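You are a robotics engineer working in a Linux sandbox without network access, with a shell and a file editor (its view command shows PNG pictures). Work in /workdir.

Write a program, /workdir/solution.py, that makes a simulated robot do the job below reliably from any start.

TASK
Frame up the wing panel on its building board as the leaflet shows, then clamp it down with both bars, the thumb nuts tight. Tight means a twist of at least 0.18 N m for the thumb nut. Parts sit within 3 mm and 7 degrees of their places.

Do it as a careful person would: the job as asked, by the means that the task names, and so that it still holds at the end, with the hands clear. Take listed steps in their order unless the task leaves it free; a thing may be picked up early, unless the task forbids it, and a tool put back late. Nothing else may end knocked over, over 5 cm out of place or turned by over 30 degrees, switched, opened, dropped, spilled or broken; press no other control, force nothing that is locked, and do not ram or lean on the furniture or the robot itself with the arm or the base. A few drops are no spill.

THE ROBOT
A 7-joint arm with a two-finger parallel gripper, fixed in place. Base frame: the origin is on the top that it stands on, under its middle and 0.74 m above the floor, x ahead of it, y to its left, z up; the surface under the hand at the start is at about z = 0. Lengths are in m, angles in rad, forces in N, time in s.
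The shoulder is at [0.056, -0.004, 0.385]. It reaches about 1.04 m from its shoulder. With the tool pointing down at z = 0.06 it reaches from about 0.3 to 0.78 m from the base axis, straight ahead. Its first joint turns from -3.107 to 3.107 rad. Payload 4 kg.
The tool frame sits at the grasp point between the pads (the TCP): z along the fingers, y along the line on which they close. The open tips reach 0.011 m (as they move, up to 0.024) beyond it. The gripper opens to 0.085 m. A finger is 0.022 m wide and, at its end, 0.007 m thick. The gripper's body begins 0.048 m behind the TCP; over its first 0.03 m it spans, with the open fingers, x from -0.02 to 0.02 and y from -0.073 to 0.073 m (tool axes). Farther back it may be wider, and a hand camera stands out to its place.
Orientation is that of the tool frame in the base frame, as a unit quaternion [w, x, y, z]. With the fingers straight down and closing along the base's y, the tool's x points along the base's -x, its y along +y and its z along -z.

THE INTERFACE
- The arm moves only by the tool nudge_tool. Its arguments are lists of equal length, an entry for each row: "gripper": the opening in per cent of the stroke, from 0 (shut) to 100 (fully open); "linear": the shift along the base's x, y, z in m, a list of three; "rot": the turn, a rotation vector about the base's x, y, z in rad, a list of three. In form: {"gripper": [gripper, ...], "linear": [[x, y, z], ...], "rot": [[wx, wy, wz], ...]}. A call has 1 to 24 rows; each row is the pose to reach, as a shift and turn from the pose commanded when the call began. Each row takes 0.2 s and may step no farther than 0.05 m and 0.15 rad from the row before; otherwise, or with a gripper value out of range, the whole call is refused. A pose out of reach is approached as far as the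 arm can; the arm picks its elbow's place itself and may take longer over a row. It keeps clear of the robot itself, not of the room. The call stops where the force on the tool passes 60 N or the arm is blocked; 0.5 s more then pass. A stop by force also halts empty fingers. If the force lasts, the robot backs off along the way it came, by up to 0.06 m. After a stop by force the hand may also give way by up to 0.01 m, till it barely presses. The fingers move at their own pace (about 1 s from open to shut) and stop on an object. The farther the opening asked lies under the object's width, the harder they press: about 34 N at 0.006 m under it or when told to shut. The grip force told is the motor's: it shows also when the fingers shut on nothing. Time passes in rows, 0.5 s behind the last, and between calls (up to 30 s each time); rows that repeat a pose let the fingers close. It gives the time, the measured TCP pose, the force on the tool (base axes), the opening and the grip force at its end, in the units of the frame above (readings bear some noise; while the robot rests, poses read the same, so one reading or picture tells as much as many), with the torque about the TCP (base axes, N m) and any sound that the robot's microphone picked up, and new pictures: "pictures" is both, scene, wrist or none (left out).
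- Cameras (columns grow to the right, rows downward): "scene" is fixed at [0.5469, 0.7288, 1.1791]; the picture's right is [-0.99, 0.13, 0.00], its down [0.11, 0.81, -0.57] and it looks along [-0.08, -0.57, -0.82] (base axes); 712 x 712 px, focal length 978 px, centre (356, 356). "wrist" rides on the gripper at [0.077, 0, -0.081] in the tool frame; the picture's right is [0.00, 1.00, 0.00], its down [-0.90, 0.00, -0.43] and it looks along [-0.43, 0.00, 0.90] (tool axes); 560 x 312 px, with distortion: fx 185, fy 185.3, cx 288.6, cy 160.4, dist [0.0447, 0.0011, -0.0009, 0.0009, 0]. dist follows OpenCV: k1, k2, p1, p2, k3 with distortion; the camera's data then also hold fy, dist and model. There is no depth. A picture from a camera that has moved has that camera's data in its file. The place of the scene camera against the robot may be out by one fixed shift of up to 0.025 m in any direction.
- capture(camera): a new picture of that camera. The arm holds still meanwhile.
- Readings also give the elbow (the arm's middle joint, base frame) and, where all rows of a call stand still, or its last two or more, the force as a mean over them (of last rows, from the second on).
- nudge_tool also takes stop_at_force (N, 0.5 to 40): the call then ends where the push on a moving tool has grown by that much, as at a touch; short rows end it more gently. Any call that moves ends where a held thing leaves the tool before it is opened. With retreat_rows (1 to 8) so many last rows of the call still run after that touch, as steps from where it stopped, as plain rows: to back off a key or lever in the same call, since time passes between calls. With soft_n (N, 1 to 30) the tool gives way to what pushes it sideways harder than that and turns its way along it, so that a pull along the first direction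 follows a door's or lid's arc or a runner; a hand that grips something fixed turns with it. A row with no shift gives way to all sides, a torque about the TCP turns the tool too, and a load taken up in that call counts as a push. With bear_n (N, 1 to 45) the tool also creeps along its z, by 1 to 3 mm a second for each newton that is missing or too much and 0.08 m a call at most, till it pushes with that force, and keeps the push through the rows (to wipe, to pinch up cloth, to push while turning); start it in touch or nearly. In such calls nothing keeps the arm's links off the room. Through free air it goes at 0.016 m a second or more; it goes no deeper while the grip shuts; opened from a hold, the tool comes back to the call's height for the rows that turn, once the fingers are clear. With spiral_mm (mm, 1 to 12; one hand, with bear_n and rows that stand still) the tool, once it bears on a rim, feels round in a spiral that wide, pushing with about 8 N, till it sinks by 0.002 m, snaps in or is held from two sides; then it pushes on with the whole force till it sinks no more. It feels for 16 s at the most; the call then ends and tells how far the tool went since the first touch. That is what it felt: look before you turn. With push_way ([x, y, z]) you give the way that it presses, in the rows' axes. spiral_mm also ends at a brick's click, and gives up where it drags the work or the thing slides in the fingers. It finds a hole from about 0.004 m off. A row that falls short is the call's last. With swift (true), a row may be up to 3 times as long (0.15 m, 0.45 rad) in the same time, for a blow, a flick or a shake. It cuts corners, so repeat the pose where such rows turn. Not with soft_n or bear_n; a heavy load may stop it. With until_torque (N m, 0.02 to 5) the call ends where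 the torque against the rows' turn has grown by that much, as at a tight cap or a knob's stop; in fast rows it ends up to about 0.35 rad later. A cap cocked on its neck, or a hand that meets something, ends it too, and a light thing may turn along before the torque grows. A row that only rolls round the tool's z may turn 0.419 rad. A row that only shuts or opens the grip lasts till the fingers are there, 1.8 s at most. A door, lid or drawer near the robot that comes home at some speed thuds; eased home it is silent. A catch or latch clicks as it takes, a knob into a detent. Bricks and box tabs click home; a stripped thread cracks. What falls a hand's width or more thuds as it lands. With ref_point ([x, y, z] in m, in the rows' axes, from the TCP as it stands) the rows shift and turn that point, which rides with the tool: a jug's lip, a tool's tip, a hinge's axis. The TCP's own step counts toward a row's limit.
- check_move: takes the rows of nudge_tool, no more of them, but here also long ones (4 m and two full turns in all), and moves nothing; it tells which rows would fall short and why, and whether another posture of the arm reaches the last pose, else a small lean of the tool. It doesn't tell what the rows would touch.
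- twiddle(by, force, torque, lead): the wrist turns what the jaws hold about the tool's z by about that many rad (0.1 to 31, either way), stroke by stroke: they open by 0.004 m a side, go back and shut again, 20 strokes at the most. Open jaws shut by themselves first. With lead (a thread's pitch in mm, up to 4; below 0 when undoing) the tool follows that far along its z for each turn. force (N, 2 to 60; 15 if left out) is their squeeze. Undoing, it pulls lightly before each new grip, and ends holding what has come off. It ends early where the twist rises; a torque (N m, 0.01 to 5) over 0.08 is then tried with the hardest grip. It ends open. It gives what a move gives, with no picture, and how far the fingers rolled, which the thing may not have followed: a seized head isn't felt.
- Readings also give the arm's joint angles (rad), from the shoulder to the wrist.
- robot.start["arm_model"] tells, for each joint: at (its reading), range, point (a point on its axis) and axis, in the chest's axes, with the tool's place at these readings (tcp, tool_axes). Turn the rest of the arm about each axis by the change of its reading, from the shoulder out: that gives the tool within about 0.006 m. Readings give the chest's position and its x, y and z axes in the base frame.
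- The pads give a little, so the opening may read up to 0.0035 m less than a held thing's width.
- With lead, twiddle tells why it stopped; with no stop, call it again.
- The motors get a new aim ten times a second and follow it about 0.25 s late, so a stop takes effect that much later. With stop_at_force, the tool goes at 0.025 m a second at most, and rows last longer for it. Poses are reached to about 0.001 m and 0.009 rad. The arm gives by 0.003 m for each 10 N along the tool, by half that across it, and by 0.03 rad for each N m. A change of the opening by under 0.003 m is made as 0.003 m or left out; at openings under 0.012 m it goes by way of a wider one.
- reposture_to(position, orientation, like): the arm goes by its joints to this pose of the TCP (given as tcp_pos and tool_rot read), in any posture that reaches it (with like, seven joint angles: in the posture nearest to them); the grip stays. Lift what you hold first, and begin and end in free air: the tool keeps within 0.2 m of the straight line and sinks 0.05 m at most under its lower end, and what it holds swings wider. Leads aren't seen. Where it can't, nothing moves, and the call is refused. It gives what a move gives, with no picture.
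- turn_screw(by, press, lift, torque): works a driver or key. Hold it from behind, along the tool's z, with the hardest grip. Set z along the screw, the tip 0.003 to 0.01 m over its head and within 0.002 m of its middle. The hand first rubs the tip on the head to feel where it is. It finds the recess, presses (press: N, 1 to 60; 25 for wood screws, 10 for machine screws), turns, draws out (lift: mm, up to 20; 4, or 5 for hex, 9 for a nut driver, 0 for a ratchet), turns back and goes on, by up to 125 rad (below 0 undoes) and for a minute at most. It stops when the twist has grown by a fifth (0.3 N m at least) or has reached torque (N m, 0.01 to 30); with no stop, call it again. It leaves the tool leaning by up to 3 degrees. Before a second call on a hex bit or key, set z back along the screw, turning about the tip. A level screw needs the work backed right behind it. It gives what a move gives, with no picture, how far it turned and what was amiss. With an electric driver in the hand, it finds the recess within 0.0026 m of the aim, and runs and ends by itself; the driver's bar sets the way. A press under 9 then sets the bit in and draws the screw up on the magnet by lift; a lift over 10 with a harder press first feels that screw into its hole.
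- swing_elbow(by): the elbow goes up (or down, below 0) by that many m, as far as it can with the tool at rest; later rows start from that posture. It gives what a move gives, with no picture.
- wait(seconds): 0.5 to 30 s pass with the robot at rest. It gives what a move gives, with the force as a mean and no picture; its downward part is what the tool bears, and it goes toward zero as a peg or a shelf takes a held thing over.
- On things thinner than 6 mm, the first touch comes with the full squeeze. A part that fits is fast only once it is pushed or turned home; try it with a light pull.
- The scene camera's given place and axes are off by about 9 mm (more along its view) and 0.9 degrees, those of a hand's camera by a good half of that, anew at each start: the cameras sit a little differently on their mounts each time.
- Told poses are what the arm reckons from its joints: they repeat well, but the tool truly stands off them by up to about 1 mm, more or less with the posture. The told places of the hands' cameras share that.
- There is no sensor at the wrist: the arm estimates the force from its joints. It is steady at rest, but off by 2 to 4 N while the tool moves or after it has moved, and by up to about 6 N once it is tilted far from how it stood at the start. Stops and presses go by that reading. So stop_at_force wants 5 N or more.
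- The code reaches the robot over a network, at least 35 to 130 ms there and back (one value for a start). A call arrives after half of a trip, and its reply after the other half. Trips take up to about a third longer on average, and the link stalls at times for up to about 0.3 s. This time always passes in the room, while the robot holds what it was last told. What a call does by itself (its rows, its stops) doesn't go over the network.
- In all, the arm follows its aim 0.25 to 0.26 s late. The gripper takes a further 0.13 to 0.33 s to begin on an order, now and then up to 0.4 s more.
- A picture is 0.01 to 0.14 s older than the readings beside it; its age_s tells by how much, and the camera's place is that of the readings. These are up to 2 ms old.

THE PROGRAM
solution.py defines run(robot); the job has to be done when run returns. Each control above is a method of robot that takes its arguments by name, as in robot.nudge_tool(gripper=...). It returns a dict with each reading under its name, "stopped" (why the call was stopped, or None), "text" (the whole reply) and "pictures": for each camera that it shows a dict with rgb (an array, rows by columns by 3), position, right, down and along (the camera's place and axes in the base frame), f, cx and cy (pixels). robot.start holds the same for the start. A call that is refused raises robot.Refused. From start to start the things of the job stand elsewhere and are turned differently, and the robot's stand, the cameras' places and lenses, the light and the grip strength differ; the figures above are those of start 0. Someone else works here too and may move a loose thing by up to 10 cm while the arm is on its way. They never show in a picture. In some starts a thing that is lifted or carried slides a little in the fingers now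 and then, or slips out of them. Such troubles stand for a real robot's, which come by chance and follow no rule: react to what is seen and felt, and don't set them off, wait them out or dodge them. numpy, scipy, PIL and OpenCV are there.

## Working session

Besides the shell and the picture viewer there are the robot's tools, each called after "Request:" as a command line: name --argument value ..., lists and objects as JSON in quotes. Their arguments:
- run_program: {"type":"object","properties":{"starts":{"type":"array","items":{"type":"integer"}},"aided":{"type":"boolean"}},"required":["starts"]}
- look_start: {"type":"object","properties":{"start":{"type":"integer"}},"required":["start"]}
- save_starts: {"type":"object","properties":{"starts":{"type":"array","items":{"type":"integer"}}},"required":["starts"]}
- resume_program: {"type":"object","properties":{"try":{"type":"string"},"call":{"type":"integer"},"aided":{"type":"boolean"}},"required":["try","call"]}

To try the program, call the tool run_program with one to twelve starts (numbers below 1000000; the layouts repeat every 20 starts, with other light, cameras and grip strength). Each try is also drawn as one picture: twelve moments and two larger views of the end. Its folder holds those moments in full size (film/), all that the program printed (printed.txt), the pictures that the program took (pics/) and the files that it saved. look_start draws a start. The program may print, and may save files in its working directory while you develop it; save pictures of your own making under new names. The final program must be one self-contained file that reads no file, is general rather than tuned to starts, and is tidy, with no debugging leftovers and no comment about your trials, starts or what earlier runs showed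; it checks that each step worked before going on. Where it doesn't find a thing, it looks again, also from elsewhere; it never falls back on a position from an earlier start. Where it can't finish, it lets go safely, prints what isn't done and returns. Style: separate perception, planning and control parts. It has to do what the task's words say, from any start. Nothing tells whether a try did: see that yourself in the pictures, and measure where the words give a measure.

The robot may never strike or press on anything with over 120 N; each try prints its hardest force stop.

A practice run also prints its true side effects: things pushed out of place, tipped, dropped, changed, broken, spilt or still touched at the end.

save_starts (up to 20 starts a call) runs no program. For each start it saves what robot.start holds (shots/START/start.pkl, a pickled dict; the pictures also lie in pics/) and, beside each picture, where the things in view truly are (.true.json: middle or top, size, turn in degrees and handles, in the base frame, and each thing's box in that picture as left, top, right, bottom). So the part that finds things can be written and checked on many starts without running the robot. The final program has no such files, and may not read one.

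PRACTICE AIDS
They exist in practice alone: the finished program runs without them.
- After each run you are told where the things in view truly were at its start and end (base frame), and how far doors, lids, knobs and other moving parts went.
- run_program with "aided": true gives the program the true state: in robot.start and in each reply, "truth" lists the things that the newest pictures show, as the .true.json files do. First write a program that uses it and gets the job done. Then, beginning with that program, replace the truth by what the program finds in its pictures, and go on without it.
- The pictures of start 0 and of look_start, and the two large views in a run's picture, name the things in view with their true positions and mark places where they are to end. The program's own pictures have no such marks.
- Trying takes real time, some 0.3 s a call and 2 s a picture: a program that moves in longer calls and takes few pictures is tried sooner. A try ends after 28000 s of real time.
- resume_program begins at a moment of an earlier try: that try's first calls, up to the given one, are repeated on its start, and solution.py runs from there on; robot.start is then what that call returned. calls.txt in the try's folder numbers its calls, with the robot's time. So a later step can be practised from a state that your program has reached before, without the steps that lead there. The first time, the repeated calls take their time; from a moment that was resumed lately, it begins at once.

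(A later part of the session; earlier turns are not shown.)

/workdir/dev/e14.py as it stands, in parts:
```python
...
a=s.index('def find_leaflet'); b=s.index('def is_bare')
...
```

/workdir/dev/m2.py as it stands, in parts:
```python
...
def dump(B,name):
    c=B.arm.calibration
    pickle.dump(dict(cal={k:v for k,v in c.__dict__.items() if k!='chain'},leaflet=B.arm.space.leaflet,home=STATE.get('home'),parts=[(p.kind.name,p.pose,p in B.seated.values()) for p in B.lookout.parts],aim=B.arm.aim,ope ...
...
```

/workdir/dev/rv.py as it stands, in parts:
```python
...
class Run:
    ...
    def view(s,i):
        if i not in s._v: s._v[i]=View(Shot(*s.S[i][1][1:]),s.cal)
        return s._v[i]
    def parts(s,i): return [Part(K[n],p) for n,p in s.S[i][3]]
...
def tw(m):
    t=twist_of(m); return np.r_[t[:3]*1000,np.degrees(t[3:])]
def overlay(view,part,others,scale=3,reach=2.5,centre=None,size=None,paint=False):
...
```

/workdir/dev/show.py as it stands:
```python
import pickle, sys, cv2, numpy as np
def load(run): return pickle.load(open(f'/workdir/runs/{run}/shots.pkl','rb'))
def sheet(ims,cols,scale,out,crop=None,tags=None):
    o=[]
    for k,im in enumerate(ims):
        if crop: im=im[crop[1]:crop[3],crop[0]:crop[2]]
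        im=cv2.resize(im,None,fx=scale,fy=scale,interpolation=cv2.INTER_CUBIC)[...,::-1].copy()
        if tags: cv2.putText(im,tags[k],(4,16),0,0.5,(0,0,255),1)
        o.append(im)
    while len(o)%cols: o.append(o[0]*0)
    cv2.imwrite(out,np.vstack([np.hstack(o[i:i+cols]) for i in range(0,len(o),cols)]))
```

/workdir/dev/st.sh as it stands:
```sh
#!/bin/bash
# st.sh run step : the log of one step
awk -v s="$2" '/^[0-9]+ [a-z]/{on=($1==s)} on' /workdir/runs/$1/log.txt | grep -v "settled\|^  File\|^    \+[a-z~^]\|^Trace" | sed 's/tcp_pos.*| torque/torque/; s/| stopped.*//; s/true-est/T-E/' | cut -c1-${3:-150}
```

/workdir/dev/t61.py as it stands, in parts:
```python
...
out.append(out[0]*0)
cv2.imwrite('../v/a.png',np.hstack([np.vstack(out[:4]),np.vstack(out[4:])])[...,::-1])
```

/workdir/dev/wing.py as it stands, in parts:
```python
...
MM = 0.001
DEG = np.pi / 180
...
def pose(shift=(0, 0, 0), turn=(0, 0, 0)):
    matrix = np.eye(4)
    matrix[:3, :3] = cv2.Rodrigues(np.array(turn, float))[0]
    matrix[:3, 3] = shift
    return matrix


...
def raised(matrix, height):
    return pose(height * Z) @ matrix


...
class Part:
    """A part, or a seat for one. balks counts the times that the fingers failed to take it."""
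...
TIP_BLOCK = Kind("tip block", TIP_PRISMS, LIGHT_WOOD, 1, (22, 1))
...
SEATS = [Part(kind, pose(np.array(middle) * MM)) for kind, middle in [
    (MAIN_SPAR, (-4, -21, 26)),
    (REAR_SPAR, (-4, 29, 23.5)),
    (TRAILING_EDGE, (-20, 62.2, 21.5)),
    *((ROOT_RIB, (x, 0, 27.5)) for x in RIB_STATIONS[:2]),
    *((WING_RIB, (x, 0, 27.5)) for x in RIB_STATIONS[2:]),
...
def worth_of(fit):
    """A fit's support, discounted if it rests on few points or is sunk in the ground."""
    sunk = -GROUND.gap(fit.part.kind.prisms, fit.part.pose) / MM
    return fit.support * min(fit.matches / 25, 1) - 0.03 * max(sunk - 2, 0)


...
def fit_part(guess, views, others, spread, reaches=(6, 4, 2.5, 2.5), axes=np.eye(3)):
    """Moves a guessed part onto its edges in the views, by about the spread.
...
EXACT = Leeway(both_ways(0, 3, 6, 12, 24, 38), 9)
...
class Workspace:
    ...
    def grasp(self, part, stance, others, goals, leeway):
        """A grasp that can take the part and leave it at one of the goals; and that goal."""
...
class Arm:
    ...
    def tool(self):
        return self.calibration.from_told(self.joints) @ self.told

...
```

View /workdir/v/a.png

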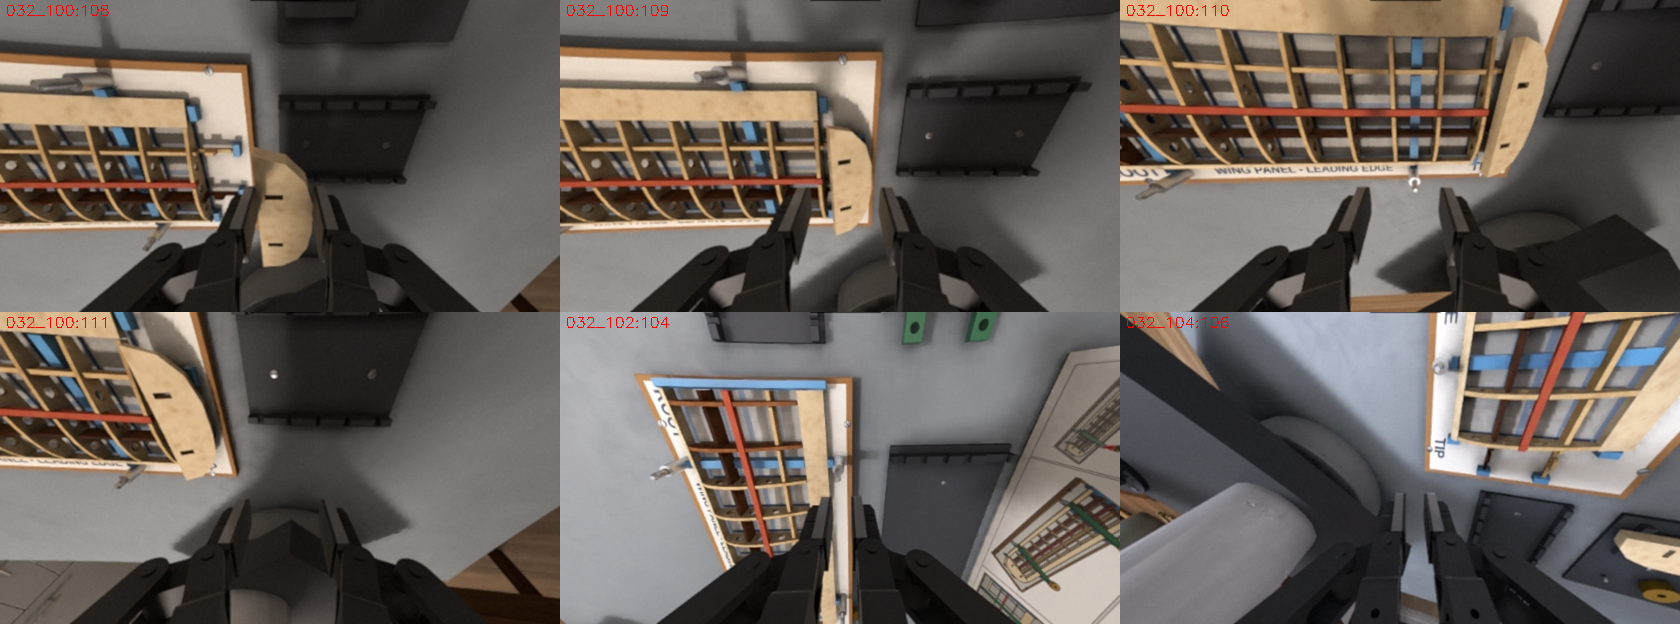

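```bash
cd /workdir/dev; for r in ../runs/02[3-9]_* ../runs/030_*; do n=$(basename $r); [ -f $r/log.txt ] && ./st.sh $n 15 150 | grep -A3 "held" | grep "held\|touch\|fit locate" | head -3 | awk -v n=$n '{printf "%s %s\n", n, $0}' ; done | cut -c1-150 | head -70
cat > t66.py <<'E'
from rv import *
out=[]
for name,i in (('032_100',108),('032_101',113),('032_108',108),('032_104',108)):
    R=Run(name.replace('_','_start')); v=R.view(i); P=R.parts(i); me=[p for p in P if p.kind is TIP_BLOCK][0]; O=[p for p in P if p is not me]
    g,goal=R.space.grasp(me,TIP_BLOCK.upright,O,[raised(SEATS[15].pose,0.0065)],EXACT)
    kind=TIP_BLOCK
    spread = np.r_[0.1 * MM + 3 * MM * kind.axis, [0.02 * DEG] * 3]; spread[[kind.across, 5]] = 0.4 * MM, 1.5 * DEG
    at=v.tool@inv(g.grip)
    for slide in (0,-5*MM,5*MM):
        f=fit_part(Part(kind,at@pose(slide*kind.axis)),[v],O,spread,(9,5,2.5)); print(name,slide,tw(inv(at)@f.part.pose),f.support,f.matches,worth_of(f))
    out.append(overlay(v,Part(kind,at),O,4,5,at[:3,3],(420,620)))
cv2.imwrite('../v/a.png',np.hstack(out)[...,::-1])
E
python t66.py
```

```text
029_start20    held #110 [0.4 0.0 0.0 -0.0 0.0 -0.6] T-E [-0.3 0.9 0.7] yaw -0.1 tilt 0.0
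029_start20    touch [0.1 0.1 -0.3] [2.3 -0.8 0.7]  call 397
029_start20    fit locate #113 0.83 102 [179.5 3.2 26.7 -0.0 -0.0 -0.1] stance 0 T-E [-1.2 0.2 0.3] yaw 0.1 tilt 0.0
029_start21    held #115 [0.2 -0.4 0.0 -0.0 0.0 -0.4] T-E [-0.1 0.5 0.7] yaw 0.4 tilt 0.0
029_start21    touch [-0.3 -0.6 0.8] [0.5 2.1 -0.3]  call 412
029_start21    fit locate #118 0.92 147 [181.7 2.7 32.1 0.1 16.6 0.3] stance 0 T-E [-0.7 -0.7 -0.1] yaw -0.4 tilt 19.0
029_start44    held #185 [0.6 -0.3 0.0 -0.0 0.0 -0.0] T-E [-0.6 -0.3 -0.2] yaw -0.1 tilt 0.0
029_start44    touch [-0.3 -0.1 0.3] [-0.3 -1.9 0.1]  call 613
029_start44    fit locate #188 0.95 125 [179.3 2.9 32.3 -3.7 15.1 -2.2] stance 0 T-E [-0.4 -0.2 -0.3] yaw -0.2 tilt 16.0
029_start45    held #159 [0.2 -0.4 0.0 -0.0 0.0 -0.5] T-E [-0.0 1.2 0.2] yaw -0.4 tilt 3.0
029_start45    touch [0.3 0.3 -0.4] [-0.2 -2.6 1.7]  call 527
029_start45    fit locate #162 0.80 126 [180.9 3.5 32.0 0.4 18.1 -0.3] stance 0 T-E [0.8 0.6 0.0] yaw 0.2 tilt 20.0
029_start48    ! nudge_tool stopped in row 2: the held thing left the tool; the commanded pose is now the measured one 
029_start48    fit locate #140 0.99 243 [251.9 171.7 16.7 0.0 0.0 -0.4] stance 0 T-E [-0.1 0.4 0.3] yaw 0.4 tilt 0.0
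029_start48    held #156 [-0.0 0.7 0.0 0.0 -0.0 0.9] T-E [0.3 -0.2 0.7] yaw -0.6 tilt 3.0
029_start49    held #142 [0.2 -0.1 0.0 -0.0 0.0 -0.2] T-E [-0.5 -0.6 0.2] yaw -0.1 tilt 0.0
029_start49    touch [-0.3 0.2 -0.5] [1.5 0.0 -2.4]  call 483
029_start49    fit locate #145 0.81 96 [179.6 3.8 26.7 -0.0 -0.0 0.0] stance 0 T-E [0.2 0.3 0.3] yaw -0.0 tilt 0.0
029_start52    ! nudge_tool stopped in row 5: the held thing left the tool; the commanded pose is now the measured one 
029_start52    fit locate #132 0.22 44 [255.9 103.9 83.3 -5.6 117.1 -2.5] stance 3 T-E [6.5 78.4 -66.3] yaw -4.0 tilt 0.0
029_start52    held #140 [0.0 0.8 0.0 -0.0 0.0 0.0] T-E [0.6 -1.0 0.4] yaw -0.3 tilt 0.0
030_start20    held #110 [0.3 0.0 0.0 -0.0 0.0 -0.6] T-E [-0.7 0.1 0.3] yaw 0.5 tilt 0.0
030_start20    touch [-0.3 -0.2 0.3] [2.7 -0.6 -1.3]  call 401
030_start20    fit locate #113 0.85 110 [179.7 3.2 27.0 -0.0 -0.0 -0.5] stance 0 T-E [-0.1 0.2 0.0] yaw 0.5 tilt 0.0
030_start41    held #191 [-0.3 0.4 0.0 -0.0 0.0 0.3] T-E [0.3 -0.1 -0.2] yaw -1.0 tilt 0.0
030_start41    touch [-0.2 0.2 0.5] [-0.5 1.6 0.3]  call 641
030_start41    fit locate #194 0.97 109 [179.4 3.6 26.6 -0.0 -0.0 0.6] stance 0 T-E [-0.5 0.5 0.4] yaw -0.6 tilt 0.0
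030_start57    held #216 [0.6 -0.5 -0.0 0.0 0.0 -1.1] T-E [0.4 -0.5 0.4] yaw 0.1 tilt 0.0
030_start57    touch [0.5 0.5 0.1] [1.3 -2.1 2.1]  call 707
030_start57    fit locate #219 0.81 120 [179.4 4.0 26.2 -0.0 0.0 0.5] stance 0 T-E [0.2 -0.6 0.8] yaw 0.5 tilt 0.0
032_100 0 [-0.08  0.77 -0.01  0.    0.    0.92] 0.5522388059701493 37 0.5522388059701493
032_100 -0.005 [-0.05  0.39 -0.01  0.    0.    0.85] 0.5454545454545454 36 0.5454545454545454
032_100 0.005 [ 0.12  9.72 -0.    0.   -0.    1.08] 0.6923076923076923 45 0.6923076923076923
032_101 0 [ 0.16 -0.62  0.01 -0.    0.   -0.74] 1.0 57 1.0
032_101 -0.005 [ 0.18 -0.68  0.   -0.    0.   -0.81] 1.0 57 1.0
032_101 0.005 [ 0.14 -0.56  0.01 -0.    0.   -0.68] 1.0 57 1.0
032_108 0 [-0.09  1.35 -0.    0.    0.    0.96] 0.9242424242424242 61 0.9242424242424242
032_108 -0.005 [-0.1   1.31 -0.    0.    0.    0.95] 0.9242424242424242 61 0.9242424242424242
032_108 0.005 [-0.08  1.39  0.    0.    0.    0.97] 0.9242424242424242 61 0.9242424242424242
032_104 0 [ 0.08 -1.63  0.02 -0.    0.   -0.71] 1.0 61 1.0
032_104 -0.005 [ 0.09 -1.66  0.02 -0.    0.   -0.73] 1.0 61 1.0
032_104 0.005 [ 0.07 -1.59  0.03 -0.    0.   -0.7 ] 1.0 61 1.0
```

View /workdir/v/a.png

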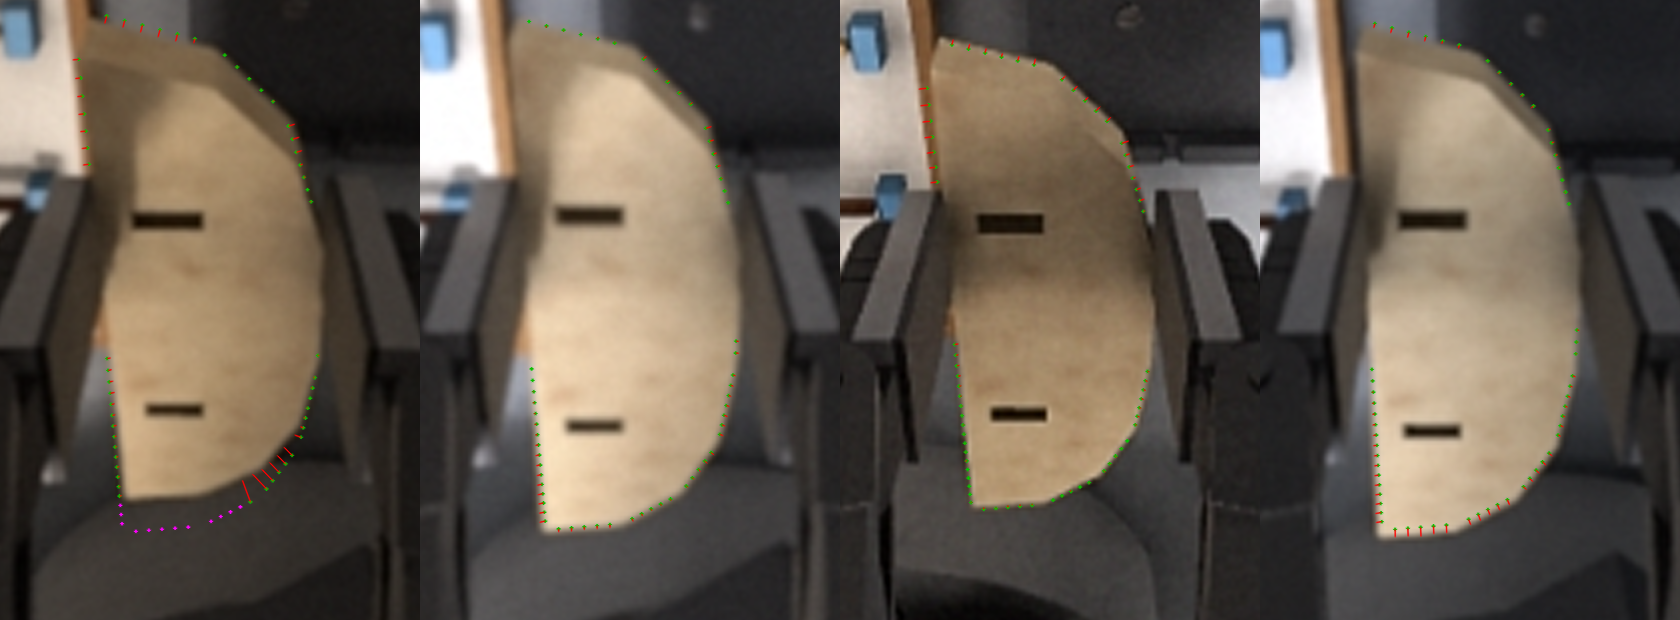

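```bash
cd /workdir/dev; cat > t67.py <<'E'
import re,glob
rows=[]
for f in sorted(glob.glob('../runs/0[23]*/log.txt')):
    kind=None; L=open(f).read().split('\n')
    for j,l in enumerate(L):
        m=re.match(r'(\d+) ([a-z ]+?) call',l)
        if m: kind=m[2]
        m=re.match(r'\s+held #(\d+) \[(.*?)\] true-est \[(.*?)\] yaw (\S+) tilt (\S+)',l)
        if m: rows.append((f.split('/')[2],kind,int(m[1]),[float(x) for x in m[2].split()],[float(x) for x in m[3].split()],float(m[4]),float(m[5])))
print(len(rows))
for r in rows:
    if max(map(abs,r[3][:3]))>1.5 or 2<=r[6] or max(map(abs,r[4]))>1.6: print(*r)
import pickle; pickle.dump(rows,open('held.pkl','wb'))
E
python t67.py | cut -c1-140
```

```text
193
022_start12 root rib 67 [0.1, -1.3, -0.0, -0.0, -0.0, -0.0] [0.1, 0.8, 1.8] -0.2 1.0
022_start12 wing rib 208 [0.0, 1.8, -0.0, 0.0, 0.0, -0.0] [1.0, 0.0, -0.9] 0.0 0.0
022_start12 tip block 394 [0.4, -0.6, 0.0, -0.0, -0.0, -0.5] [0.6, -0.0, 0.3] -0.4 2.0
022_start15 wing rib 92 [-0.0, 1.6, -0.0, 0.0, 0.0, 0.0] [-0.6, 0.5, -0.5] 0.1 0.0
022_start16 wing rib 98 [-0.1, -3.3, 0.0, 0.0, 0.0, 0.0] [-0.3, 2.5, 0.2] 0.1 1.0
022_start16 wing rib 103 [0.0, 1.2, -0.0, 0.0, -0.0, -0.0] [-0.8, -0.9, -3.1] -0.2 1.0
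022_start16 wing rib 108 [0.0, -2.5, 0.0, -0.0, -0.0, -0.0] [-0.6, 2.9, 0.3] 0.1 0.0
029_start21 tip block 120 [0.2, -0.4, 0.0, -0.0, 0.0, -0.6] [-0.4, 0.5, 0.0] 0.0 3.0
029_start45 wing rib 92 [0.0, 1.6, -0.0, 0.0, 0.0, -0.0] [0.6, 0.0, -0.5] 0.1 0.0
029_start45 wing rib 122 [0.1, 5.0, -0.0, -0.0, 0.0, -0.0] [0.9, -3.3, -0.6] -0.4 0.0
029_start45 tip block 159 [0.2, -0.4, 0.0, -0.0, 0.0, -0.5] [-0.0, 1.2, 0.2] -0.4 3.0
029_start48 tip block 156 [-0.0, 0.7, 0.0, 0.0, -0.0, 0.9] [0.3, -0.2, 0.7] -0.6 3.0
029_start52 wing rib 108 [0.1, 4.1, -0.0, -0.0, -0.0, -0.0] [0.3, -1.9, 0.5] -0.0 0.0
030_start20 wing rib 83 [0.1, 1.6, 0.0, 0.0, -0.0, -0.0] [-0.3, -0.1, 0.2] 0.4 0.0
030_start41 wing rib 129 [0.0, 5.1, -0.0, -0.0, -0.0, -0.0] [-0.2, -3.9, -0.3] -0.2 1.0
030_start41 wing rib 169 [0.1, -0.6, -0.0, -0.0, -0.0, -0.0] [-0.3, 1.8, 0.0] 0.1 1.0
030_start57 root rib 92 [-0.1, -0.0, -0.0, 0.0, -0.0, -0.0] [-0.1, -1.3, -0.3] -0.1 2.0
```

```bash
cd /workdir/dev; for s in 101 105 107; do ./st.sh 032_start$s 19 130 | head -24; done; ./st.sh 032_start109 19 150 | head -30
```

```text
19 thumb nut call 525 t 923.0
   grasp [254.0 308.5 6.2] [0.7 -0.4 22.1 57.9 -2.1 1.3 36.5 0.0]
   fit pick #132 0.00 0 [0.0 0.0 0.0 -0.0 0.0 -0.0] 
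   DROPPED the part is not where it was call 527
   fit locate #135 0.00 0 [254.0 308.5 12.8 67.7 -70.3 67.7] stance 1 
   fit locate #141 1.00 76 [314.9 365.4 8.6 -0.0 -0.0 133.4] stance 0 
   SEARCH [314.9 365.4 8.6 -0.0 -0.0 133.4]
   misfit 357.0 x [216.9 280.4 -42.9 -0.0 -0.0 133.4] | seat 
   grasp [314.9 365.4 8.6] [-4.0 1.1 23.5 -61.6 11.0 5.9 36.5 0.0]
   fit pick #142 0.95 36 [-1.1 0.2 -0.1 -0.0 0.0 -0.1] 
   touch [0.3 0.2 -0.3] [-2.2 -0.2 -2.0]  call 554
   shut 24.1
   held #143 [-0.9 -0.8 -0.0 0.0 0.0 0.0] 
   touch [0.5 0.4 7.3] [-0.9 0.6 -3.0] stop call 562
   touch [-0.6 -0.6 1.6] [-1.1 0.2 1.3]  call 565
   ! twiddle None torque: [0.21, -0.22, 0.11] | width: 0.0367 | fingers rolled: 14.992 | strokes: 6
   ! twiddle None torque: [0.03, 0.09, 0.06] | width: 0.0371 | fingers rolled: 14.992 | strokes: 6
   ! twiddle the twist at the wrist rose to the torque asked for torque: [-0.05, 0.0, 0.04] | width: 0.0364 | fingers rolled: 8.08
   ! twiddle the twist at the wrist rose to the torque asked for torque: [-0.09, -0.09, -0.06] | width: 0.0385 | fingers rolled: 0
   fit locate #146 0.78 36 [97.7 84.7 51.4 0.0 -0.0 -0.7] stance 0 
   misfit 0.5 x [-0.3 -0.3 -0.1 0.0 -0.0 -0.7] | seat 
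19 thumb nut call 551 t 988.5
   grasp [408.6 10.4 6.4] [-0.0 -0.0 21.7 60.9 0.0 -0.0 36.5 0.0]
   fit pick #161 0.00 0 [-0.0 0.0 0.0 -0.0 -0.0 -0.0] 
   DROPPED the part is not where it was call 553
   fit locate #164 0.00 0 [408.6 10.4 12.8 35.9 -84.7 35.9] stance 1 
   fit locate #170 0.88 67 [415.4 -52.0 8.3 12.5 1.1 8.7] stance 0 
   SEARCH [415.4 -52.0 8.3 12.5 1.1 8.7]
   misfit 348.4 x [317.4 -137.0 -43.2 12.5 1.1 8.7] | seat 
   grasp [415.4 -52.0 8.3] [4.3 2.5 23.7 40.2 2.7 13.7 36.5 0.0]
   fit pick #171 0.89 34 [1.5 0.1 -0.1 -0.0 0.0 0.0] 
   touch [-0.0 0.1 0.0] [-1.8 -0.8 1.6]  call 576
   shut 0.0
   DROPPED the fingers did not shut on the part call 580
   fit locate #174 0.00 0 [416.9 -51.7 12.8 6.9 -89.8 6.9] stance 1 
   fit locate #180 0.84 64 [395.9 -32.4 7.1 7.6 -3.4 -45.7] stance 0 
   SEARCH [395.9 -32.4 7.1 7.6 -3.4 -45.7]
   misfit 323.3 x [297.9 -117.4 -44.4 7.6 -3.4 -45.7] | seat 
   grasp [395.9 -32.4 7.1] [-1.3 4.8 23.7 58.9 -7.4 1.8 36.5 24.0]
   fit pick #181 0.89 34 [0.4 -0.0 -0.0 -0.0 -0.0 0.0] 
   touch [0.0 -0.1 -0.2] [-1.5 0.1 1.3]  call 606
   shut 25.7
   held #182 [0.0 0.0 -0.0 0.0 0.0 -0.0] 
   touch [-0.4 0.4 0.4] [0.7 0.2 2.9]  call 612
   ! twiddle None torque: [-0.03, -0.07, -0.07] | width: 0.0359 | fingers rolled: 14.992 | strokes: 6
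19 thumb nut call 670 t 1097.9
   grasp [419.8 256.8 6.6] [-0.0 0.0 21.7 60.2 -0.0 0.0 36.5 0.0]
   fit pick #187 0.00 0 [0.0 0.0 0.0 -0.0 0.0 0.0] 
   DROPPED the part is not where it was call 673
   fit locate #190 0.00 0 [419.8 256.8 12.8 69.5 -69.2 69.5] stance 1 
   fit locate #196 0.95 72 [511.1 231.1 8.5 -0.0 0.0 42.9] stance 0 
   SEARCH [511.1 231.1 8.5 -0.0 0.0 42.9]
   misfit 440.2 x [413.1 146.1 -43.0 -0.0 0.0 42.9] | seat 
   grasp [511.1 231.1 8.5] [-0.0 -0.0 21.7 57.9 -0.0 -0.0 36.5 0.0]
   fit pick #197 0.42 16 [0.5 -0.4 -0.0 -0.0 -0.0 -0.0] 
   DROPPED the part is not where it was call 694
   fit locate #200 0.96 110 [511.0 230.7 7.0 -0.0 0.0 41.7] stance 0 
   fit locate #206 0.96 73 [510.7 231.5 9.6 22.4 9.8 45.9] stance 0 
   SEARCH [510.7 231.5 9.6 22.4 9.8 45.9]
   misfit 440.0 x [412.7 146.5 -41.9 22.4 9.8 45.9] | seat 
   grasp [510.7 231.5 9.6] [-0.0 0.0 21.7 31.6 16.3 17.4 32.5 24.0]
   fit pick #207 0.61 23 [1.4 -1.7 -0.1 -0.0 -0.0 -0.1] 
   touch [1.5 -0.2 1.8] [-1.5 -0.4 3.0]  call 720
   DROPPED the fingers met something on the way call 720
   fit locate #210 0.94 107 [510.4 231.4 8.1 20.0 8.5 46.3] stance 0 
   misfit 439.8 x [412.4 146.4 -43.4 20.0 8.5 46.3] | seat 
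   grasp [510.4 231.4 8.1] [-0.0 0.0 21.7 46.8 14.5 15.3 32.5 24.0]
   fit pick #211 0.63 24 [0.6 -0.1 -0.0 -0.0 0.0 0.0] 
   touch [0.3 -0.7 1.1] [-1.2 -1.6 2.5]  call 736
19 thumb nut call 540 t 957.5
   CLEARING [405.0 215.0] 4
   CLEARING [405.0 215.0] 4
   grasp [177.2 211.8 6.6] [0.4 0.6 -16.6 120.4 -2.2 -1.3 36.5 0.0]
   fit pick #147 0.92 35 [0.0 0.4 0.0 -0.0 0.0 -0.0] 
   touch [-0.1 0.0 -0.0] [0.4 -0.1 1.4]  call 544
   shut 26.0
   DROPPED the arm fell short of its aim call 551
   WAY tumble
   fit locate #150 0.95 103 [-173.6 -171.4 6.0 180.0 -3.1 -0.0] stance 2 
   misfit 376.3 x [-271.6 -256.4 -45.5 180.0 -3.1 -0.0] | seat 
   CLEARING [405.0 215.0] 4
   CLEARING [405.0 215.0] 4
   grasp [-173.6 -171.4 6.0] [-0.5 -0.5 -17.1 133.0 -1.8 -1.7 36.5 0.0]
   fit pick #151 0.89 34 [0.1 0.1 0.0 -0.0 -0.0 -0.0] 
   touch [0.6 0.3 -0.5] [0.7 -1.4 0.2]  call 566
   shut 24.0
   DROPPED the arm fell short of its aim call 573
   WAY tumble
   fit locate #154 0.95 102 [-177.5 -173.5 6.1 -7.3 -179.9 0.0] stance 2 
   misfit 380.5 x [-275.5 -258.5 -45.4 -7.3 -179.9 0.0] | seat 
   CLEARING [405.0 215.0] 4
   CLEARING [405.0 215.0] 4
   grasp [-177.5 -173.5 6.1] [0.5 0.5 -17.0 130.3 -1.9 -1.6 36.5 0.0]
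   fit pick #155 0.89 34 [-0.3 -0.3 0.0 0.0 0.0 0.0] 
   touch [0.6 0.3 -0.5] [1.8 -0.4 2.1]  call 588
   shut 26.0
   DROPPED the arm fell short of its aim call 595
   WAY tumble
   fit locate #158 0.31 42 [-184.3 -183.7 24.5 -116.3 24.0 117.1] stance 3 
```

```bash
cd /workdir; wc -l src/*.py; cat src/a_geometry.py src/b_kit.py
```

```text
   193 src/a_geometry.py
   245 src/b_kit.py
   634 src/c_perception.py
   393 src/d_planning.py
   143 src/e_control.py
   165 src/f_lookout.py
   328 src/g_builder.py
    12 src/h_run.py
  2113 total
"""Frames up the wing panel on its building board, then clamps it with two bars and thumb nuts.

Poses are 4x4 matrices in the board frame: x along the span toward the tip, y toward the trailing
edge, z up from the table. Outlines and sizes of the kit are written in millimetres.
"""
import contextlib
import functools
import itertools
from collections import namedtuple
from dataclasses import dataclass

import cv2
import numpy as np
from numpy.linalg import inv, norm
from scipy import ndimage
from scipy.optimize import least_squares
from scipy.spatial import ConvexHull
from scipy.spatial.transform import Rotation

MM = 0.001
DEG = np.pi / 180
X, Y, Z = np.eye(3)
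FLAT = X + Y


class Trouble(Exception):
    """A step could not be done."""


class Setback(Trouble):
    """An attempt went wrong, and another may be made."""


# ======================================================================================
# Geometry
# ======================================================================================

def pose(shift=(0, 0, 0), turn=(0, 0, 0)):
    matrix = np.eye(4)
    matrix[:3, :3] = cv2.Rodrigues(np.array(turn, float))[0]
    matrix[:3, 3] = shift
    return matrix


def pose_from_axes(position, axes):
    left, _, right = np.linalg.svd(np.array(axes, float).T)
    matrix = pose(position)
    matrix[:3, :3] = left @ right
    return matrix


def turn_of(matrix):
    return Rotation.from_matrix(matrix[:3, :3]).as_rotvec()


def twist_of(matrix):
    return np.r_[matrix[:3, 3], turn_of(matrix)]


def twisted(twist):
    return pose(twist[:3], twist[3:])


def apply(matrix, points):
    return np.asarray(points) @ matrix[:3, :3].T + matrix[:3, 3]


def raised(matrix, height):
    return pose(height * Z) @ matrix


def backed(tool, distance):
    return tool @ pose(-distance * Z)


def moved_to(matrix, position):
    return pose(position - matrix[:3, 3]) @ matrix


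def unit(vectors):
    return vectors / (norm(vectors, axis=-1, keepdims=True) + 1e-12)


def wrapped(angle):
    return (angle + np.pi) % (2 * np.pi) - np.pi


def both_ways(*amounts):
    return sorted({way * amount for amount in amounts for way in (1, -1)})


def heading_of(vector):
    return np.arctan2(vector[1], vector[0])


def direction(heading):
    return np.array([np.cos(heading), np.sin(heading), 0])


def tool_pose(position, heading, tilt=(0, 0, 0)):
    """The tool pointing down with its camera on the side of the heading, and then tilted."""
    return pose(position, tilt) @ pose(turn=heading * Z) @ pose(turn=np.pi * X)


def heading_and_tilt(tool):
    tilt = unit(np.cross(-Z, tool[:3, 2])) * np.arccos(np.clip(-tool[2, 2], -1, 1))
    return heading_of((pose(turn=-tilt) @ tool)[:3, 0]), tilt


class Prism:
    """A convex outline across one axis, drawn out along that axis from low to high."""

    def __init__(self, axis, low, high, outline):
        outline = np.array(outline, float)
        outline = outline[ConvexHull(outline).vertices]
        area, *moments = (cv2.moments(np.float32(outline))[key] for key in ("m00", "m10", "m01"))
        self.volume = area * (high - low)
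        self.centroid = np.insert(np.divide(moments, area), axis, (low + high) / 2) * MM
        outline = outline * MM
        lower, upper = (np.insert(outline, axis, level * MM, axis=1) for level in (low, high))
        step = np.roll(outline, -1, axis=0) - outline
        sides = np.insert(unit(step[:, ::-1] * (1, -1)), axis, 0, axis=1)
        cap = np.eye(3)[axis]
        self.corners = np.vstack([lower, upper])
        self.normals = np.vstack([sides, -cap, cap])
        self.levels = (self.corners @ self.normals.T).max(axis=0)
        self.edges = []
        for i, side in enumerate(sides):
            j = (i + 1) % len(sides)
            self.edges += [(lower[i], lower[j], side, -cap), (upper[i], upper[j], side, cap),
                           (lower[j], upper[j], side, sides[j])]


def box(xs, ys, zs):
    return Prism(2, *zs, list(itertools.product(xs, ys)))


def cylinder(x, y, diameter, zs, sides=8):
    angles = (np.arange(sides) + 0.5) * 2 * np.pi / sides
    return Prism(2, *zs, (x, y) + diameter / 2 * np.c_[np.cos(angles), np.sin(angles)])


class Solids:
    """Placed prisms, stacked so that rays and gaps are worked out for all of them at once."""

    FAR = 25 * MM

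    def __init__(self, placed):
        corners = max(len(prism.corners) for prism, _ in placed)
        faces = max(len(prism.levels) for prism, _ in placed)
        self.corners = np.array([np.resize(apply(at, prism.corners), (corners, 3))
                                 for prism, at in placed])
        self.normals = np.array([np.resize(prism.normals @ at[:3, :3].T, (faces, 3))
                                 for prism, at in placed])
        self.levels = (self.corners @ self.normals.transpose(0, 2, 1)).max(axis=1)
        self.lows = self.corners.min(axis=1) - self.FAR
        self.highs = self.corners.max(axis=1) + self.FAR

    def entry(self, origin, rays, grow=0.0):
        """Where each ray enters each solid, as a share of the ray; infinite if it misses."""
        rate = self.normals @ rays.T
        rate[np.abs(rate) < 1e-12] = 1e-12
        share = (self.levels + grow - self.normals @ origin)[..., None] / rate
        enter = np.where(rate < 0, share, 0).max(axis=1)
        leave = np.where(rate > 0, share, np.inf).min(axis=1)
        return np.where(enter < leave, enter, np.inf)

    def gap(self, prisms, at):
        """A lower bound for the distance from these solids to the prisms placed at a pose."""
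        gaps = [self.FAR]
        for prism in prisms:
            corners = apply(at, prism.corners)
            near = ((corners.min(axis=0) < self.highs) & (corners.max(axis=0) > self.lows)).all(axis=1)
            if near.any():
                normals = prism.normals @ at[:3, :3].T
                ours = (self.normals[near] @ corners.T).min(axis=2) - self.levels[near]
                theirs = (self.corners[near] @ normals.T).min(axis=1) - (corners @ normals.T).max(axis=0)
                gaps.append(np.maximum(ours.max(axis=1), theirs.max(axis=1)).min())
        return min(gaps)

    def contain(self, points, grow):
        """Which of the points lie in any of these solids, each grown by some distance."""
        return ((self.normals @ points.T).T < self.levels.T + grow).all(axis=1).any(axis=1)

    def top_at(self, point):
        """The height of the highest of these solids over or under a point."""
        return 1 - self.entry(np.r_[point[:2], 1], -Z[None]).min()


def placed(prisms, at=np.eye(4)):
    return [(prism, at) for prism in prisms]



# ======================================================================================
# The kit, the workplace and the hand
# ======================================================================================

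# A way for a part to rest: turn takes its frame to one with z up, in which the rest is given.
Stance = namedtuple("Stance", "turn width height hold")


class Kind:
    """A kind of part. Its frame is at its middle, with the axes that it has on the board.

    colour names the paint that shows it best and gives the range of its redness. along is its long
    axis. hold tells where on that axis, and how high, the fingertips take it. symmetries are the
    turns that leave it as it is.
    """

    def __init__(self, name, prisms, colour, along, hold, symmetries=()):
        self.name, self.prisms = name, prisms
        self.paint, *self.redness = colour
        self.along, self.across = along, 1 - along
        self.axis = np.eye(3)[along]
        self.symmetries = [pose()] + [pose(turn=turn) for turn in symmetries]
        self.corners = np.vstack([prism.corners for prism in prisms])
        self.size = np.ptp(self.corners, axis=0)
        self.length, self.width, self.height = self.size[[along, 1 - along, 2]]
        self.is_long = self.length > 0.2
        self.ends = np.outer((-0.5, 0.5), self.length * self.axis)
        self.upright = Stance(pose(), self.width, self.height,
                              (hold[0] * self.axis + hold[1] * Z) * MM)
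        self.stances = [self.upright]
        self.balance = np.average([prism.centroid for prism in prisms], axis=0,
                                  weights=[prism.volume for prism in prisms])
        for quarters in (1, 2, 3):
            width, height = np.roll((self.width, self.height), quarters)
            self.stances.append(Stance(pose(turn=quarters * np.pi / 2 * self.axis), width, height,
                                       self.balance * self.axis - (height / 2 + MM) * Z))
        samples = []
        for start, end, face, other_face in (edge for prism in prisms for edge in prism.edges):
            count = int(np.clip(norm(end - start) / (3 * MM), 2, 40))
            samples += [(start + (end - start) * share, unit(end - start), face, other_face)
                        for share in (np.arange(count) + 1) / (count + 1)]
        self.points, self.tangents, self.faces, self.other_faces = np.swapaxes(samples, 0, 1)

    def rests(self):
        """The poses in which it lies steady, with its long axis level, on a top at z = 0."""
        section = (self.corners - self.balance) * (1 - self.axis)
        ring = section[ConvexHull(section[:, [self.across, 2]]).vertices]
        for start, end in zip(ring, np.roll(ring, -1, axis=0)):
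            side = unit(end - start)
            if start @ side < 0 < end @ side:
                down = start - (start @ side) * side
                rest = pose(turn=np.arctan2(np.cross(Z, down) @ self.axis, -down[2]) * self.axis)
                yield raised(rest, -apply(rest, self.corners)[:, 2].min())


@dataclass(eq=False)
class Part:
    """A part, or a seat for one. balks counts the times that the fingers failed to take it."""

    kind: Kind
    pose: np.ndarray
    balks: int = 0

    @property
    def middle(self):
        return self.pose[:3, 3]

    @property
    def axis(self):
        return self.pose[:3, self.kind.along]

    @property
    def solids(self):
        return placed(self.kind.prisms, self.pose)

    @property
    def stance(self):
        return max(self.kind.stances, key=lambda stance: (self.pose @ stance.turn)[2, 2])

    @property
    def bottom(self):
        return apply(self.pose, self.kind.corners)[:, 2].min()

    def covers(self, point):
        """Whether a point lies in the part, or over or under it."""
        level = np.r_[point[:2], self.middle[2]]
        return (np.abs(apply(inv(self.pose), level)) < self.kind.size / 2 + 5 * MM).all()


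def solids_of(parts):
    return [solid for part in parts for solid in part.solids]


def spar_prisms(height):
    floor = -height / 2
    return [box((-193, 164), (-1.5, 1.5), (floor, -floor)),
            box((164, 193), (-1.5, 1.5), (floor, floor + 4)),
            box((170.5, 180.5), (-1.5, 1.5), (floor + 4, floor + 11))]


def strip_prisms(*section):
    return [Prism(0, -177, 177, section)]


LIGHT_WOOD, DARK_WOOD = ("warm", 0.1, 0.54), ("warm", 0.54, 0.73)
RED, GOLD, GREEN = ("warm", 0.73, 1.2), ("warm", 0.0, 0.54), ("green", -np.inf, np.inf)
HALF_TURNS = np.pi * np.eye(3)
RIB_PRISMS = [Prism(0, -1.5, 1.5, [
    (-51, -9.5), (51, -9.5), (51, -2), (34, 2.5), (19, 5.8), (3, 8.5), (-11, 9.5), (-21, 9.5),
    (-30, 8.6), (-38, 6.8), (-45, 4.3), (-51, 1)])]
TIP_PRISMS = [Prism(2, -5, 5, [
    (-18.5, 56), (-18.5, -56), (-2.3, -53.9), (9.5, -44.4), (16.4, -29.2), (18.6, -7.8),
    (17.6, 18.3), (11.5, 38.6), (-0.1, 50.9)])]

MAIN_SPAR = Kind("main spar", spar_prisms(16), DARK_WOOD, 0, (0, -6))
REAR_SPAR = Kind("rear spar", spar_prisms(11), LIGHT_WOOD, 0, (0, -4.5))
TRAILING_EDGE = Kind("trailing edge", strip_prisms((-11, -3.5), (11, -3.5), (11, -2), (-11, 3.5)),
                     LIGHT_WOOD, 0, (0, -6.5))
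LEADING_EDGE = Kind("leading edge", strip_prisms((3, -5.25), (3, 5.25), (0, 4.5), (-2.3, 2),
                                                 (-3, -0.5), (-3, -5.25)), LIGHT_WOOD, 0, (4, -6))
STRINGER = Kind("top stringer", [box((-177, 177), (-2.5, 2.5), (-3.5, 3.5))], RED, 0, (4, -5.5),
                HALF_TURNS)
ROOT_RIB = Kind("root rib", RIB_PRISMS, DARK_WOOD, 1, (4, -1.5))
WING_RIB = Kind("wing rib", RIB_PRISMS, LIGHT_WOOD, 1, (4, -3))
TIP_BLOCK = Kind("tip block", TIP_PRISMS, LIGHT_WOOD, 1, (22, 1))
SPARS, RIBS = (MAIN_SPAR, REAR_SPAR), (ROOT_RIB, WING_RIB)
BAR = Kind("bar", [box((-7, 7), (-86, 86), (-4, 4))], GREEN, 1, (0, -2), HALF_TURNS)
NUT = Kind("thumb nut", [cylinder(0, 0, 26, (-3.5, 6.5), sides=16), cylinder(0, 0, 14, (-6.5, -3.5))],
           GOLD, 1, (0, -2), [np.pi * Z])

RIB_STATIONS = np.arange(-187, 156, 38)
POST_STATIONS = (-130, 98)
PIN_Y, STUD_Y, STUD_TOP, COLLAR_WIDTH, COMB_TOP = -69, 85, 57, 12, 23

# The leaflet's steps, in their order: what goes in, and where its middle ends.
SEATS = [Part(kind, pose(np.array(middle) * MM)) for kind, middle in [
    (MAIN_SPAR, (-4, -21, 26)),
    (REAR_SPAR, (-4, 29, 23.5)),
    (TRAILING_EDGE, (-20, 62.2, 21.5)),
    *((ROOT_RIB, (x, 0, 27.5)) for x in RIB_STATIONS[:2]),
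    *((WING_RIB, (x, 0, 27.5)) for x in RIB_STATIONS[2:]),
    (LEADING_EDGE, (-20, -54, 23.25)),
    (STRINGER, (-20, 0, 32.5)),
    (TIP_BLOCK, (179.4, 2.9, 27)),
    *((BAR, (x, 8, 41)) for x in POST_STATIONS),
    *((NUT, (x, STUD_Y, 51.5)) for x in POST_STATIONS)]]
SEAT_PLAY, SEAT_TURN = 3 * MM, 7 * DEG

BOARD_X, BOARD_Y, BOARD_TOP, BOARD_RIM = (-207, 208), (-84, 99), 12, 4
# Lines printed on the plan, as (place, width).
RIB_LINES = [(x, 3) for x in RIB_STATIONS]
SPAN_LINES = [(-54, 6), (-21, 3), (0, 5), (29, 3), (62.2, 22)]
JIG_BLOCKS = [box((-205, -197.3), (-60, 75), (12, 25)),
              *(box((x - 4, x + 4), (-62.7, 78.6), (12, COMB_TOP)) for x in POST_STATIONS),
              *(box((x, x + 8), (y - 5, y + 5), (12, 25))
                for x, y in ((157.3, -54), (157.3, 62), (189.3, -21), (189.3, 29)))]
POSTS = [cylinder(x, y, diameter, zs) for x in POST_STATIONS
         for y, top in ((PIN_Y, 50), (STUD_Y, STUD_TOP))
         for diameter, zs in ((COLLAR_WIDTH, (12, 37)), (6.5, (37, top)))]
BOARD = placed([box(BOARD_X, BOARD_Y, (-50, BOARD_TOP)), *JIG_BLOCKS, *POSTS])
# What is as brown as the parts: the board's rim and the lines for the root ribs.
BROWN_PATCHES = placed([
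    *(box((x, x + way * BOARD_RIM), BOARD_Y, (0, BOARD_TOP)) for x, way in zip(BOARD_X, (1, -1))),
    *(box(BOARD_X, (y, y + way * BOARD_RIM), (0, BOARD_TOP)) for y, way in zip(BOARD_Y, (1, -1))),
    *(box((x - 1.5, x + 1.5), (-51, 51), (BOARD_TOP - 0.1, BOARD_TOP)) for x in RIB_STATIONS[:2])])
TABLE = placed([box((-2000, 2000), (-2000, 2000), (-50, 0))])
GROUND = Solids(TABLE + BOARD[:1])


def is_over_board(point):
    return BOARD_X[0] < point[0] / MM < BOARD_X[1] and BOARD_Y[0] < point[1] / MM < BOARD_Y[1]


# The piece of rack that goes with a part as it is laid out: how far its plate reaches along and
# across the part, where its two rails cross the part, and how high they stand.
Cradle = namedtuple("Cradle", "along across rails top")
CRADLES = {
    **dict.fromkeys(SPARS, Cradle((-133, 109), (-12, 12), (-126, 102), 16)),
    **dict.fromkeys((TRAILING_EDGE, LEADING_EDGE, STRINGER),
                    Cradle((-117, 125), (-15, 17), (-110, 118), 16)),
    **dict.fromkeys(RIBS, Cradle((-41, 44), (-13, 13), (-37, 39), 14.5)),
    TIP_BLOCK: Cradle((-58, 58), (-33, 99), (-35, 35), 12),
    BAR: Cradle((-61, 61), (-30, 30), (-50, 50), 12)}
PLATE_TOP, RAIL_WIDTH = 4, 7


def racks_under(parts):
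    """The plates and the rails of the racks that carry the parts."""
    plates, rails = [], []
    for part in parts:
        kind, cradle = part.kind, CRADLES.get(part.kind)
        if cradle and part.bottom > 6 * MM:
            at = pose((*part.middle[:2], 0), heading_of(part.pose[:3, 0]) * Z)
            order = slice(None, None, 1 if kind.along == 0 else -1)
            plates.append((box(*(cradle.along, cradle.across)[order], (0, PLATE_TOP)), at))
            for rail, reach in itertools.product(cradle.rails, np.clip(cradle.across, -30, 30)):
                along = rail - RAIL_WIDTH / 2, rail + RAIL_WIDTH / 2
                across = np.sign(reach) * (kind.width / MM + 1) / 2, reach
                rails.append((box(*(along, across)[order], (0, cradle.top)), at))
    return plates, rails


STROKE, FINGER_WIDTH = 85 * MM, 22 * MM
WRIST = np.array([0, 0, -309.5]) * MM
EYE = np.array([77, 0, -81]) * MM
HAND_BODY = [box((-42, 42), (-45, 45), (-320, -75)), box((-62, -30), (-22, 22), (-100, -55)),
             box((40, 102), (-25, 25), (-120, -68)), box((0, 82), (-47, 47), (-165, -112))]
ROBOT_STAND = [box((-100, 122), (-132, 222), (55, 102)), cylinder(0, 50, 190, (0, 55)),
               cylinder(60, 0, 110, (100, 440)), cylinder(-60, 170, 90, (100, 1200))]


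def backdrop(foot, end):
    """The leaflet's stand, from the line of its foot to its end, and the wall behind it."""
    stand = Prism(0, -900, 4, [(0, 0), (100, 285), (200, 0), (200, 285)])
    return placed([stand, box((-1500, 1500), (135, 400), (0, 1500))], pose((end, foot, 0)))


def tip_reach(opening):
    """How far the fingertips reach beyond the TCP."""
    link = 57 * MM
    return np.sqrt(link ** 2 - (opening / 2 - 5 * MM) ** 2) - 32.8 * MM


@functools.lru_cache(maxsize=None)
def finger_prisms(opening):
    inner, tip = opening / 2 / MM, tip_reach(opening) / MM
    prisms = []
    for side in (1, -1):
        outlines = (
            (11, itertools.product((inner, inner + 7), (tip - 38, tip))),
            (7, itertools.product((inner + 7, inner + 13), (tip - 44, tip - 6))),
            (17, [(inner + 2.5, tip - 35), (inner + 14, tip - 35), (20, -90), (6, -90)]),
            (12, [(inner + 12, tip - 44), (inner + 30, tip - 42), (inner + 33, tip - 50),
                  (max(66, inner + 30), -66), (30, -90)]))
        prisms += [Prism(0, -half, half, np.array(list(outline)) * (side, 1))
                   for half, outline in outlines]
    return prisms


@functools.lru_cache(maxsize=None)
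def jaw_prisms(opening):
    """The space between the pads."""
    inner, tip = opening / 2 / MM, tip_reach(opening) / MM
    return [box((-11, 11), (-inner, inner), (tip - 38, tip))]
```

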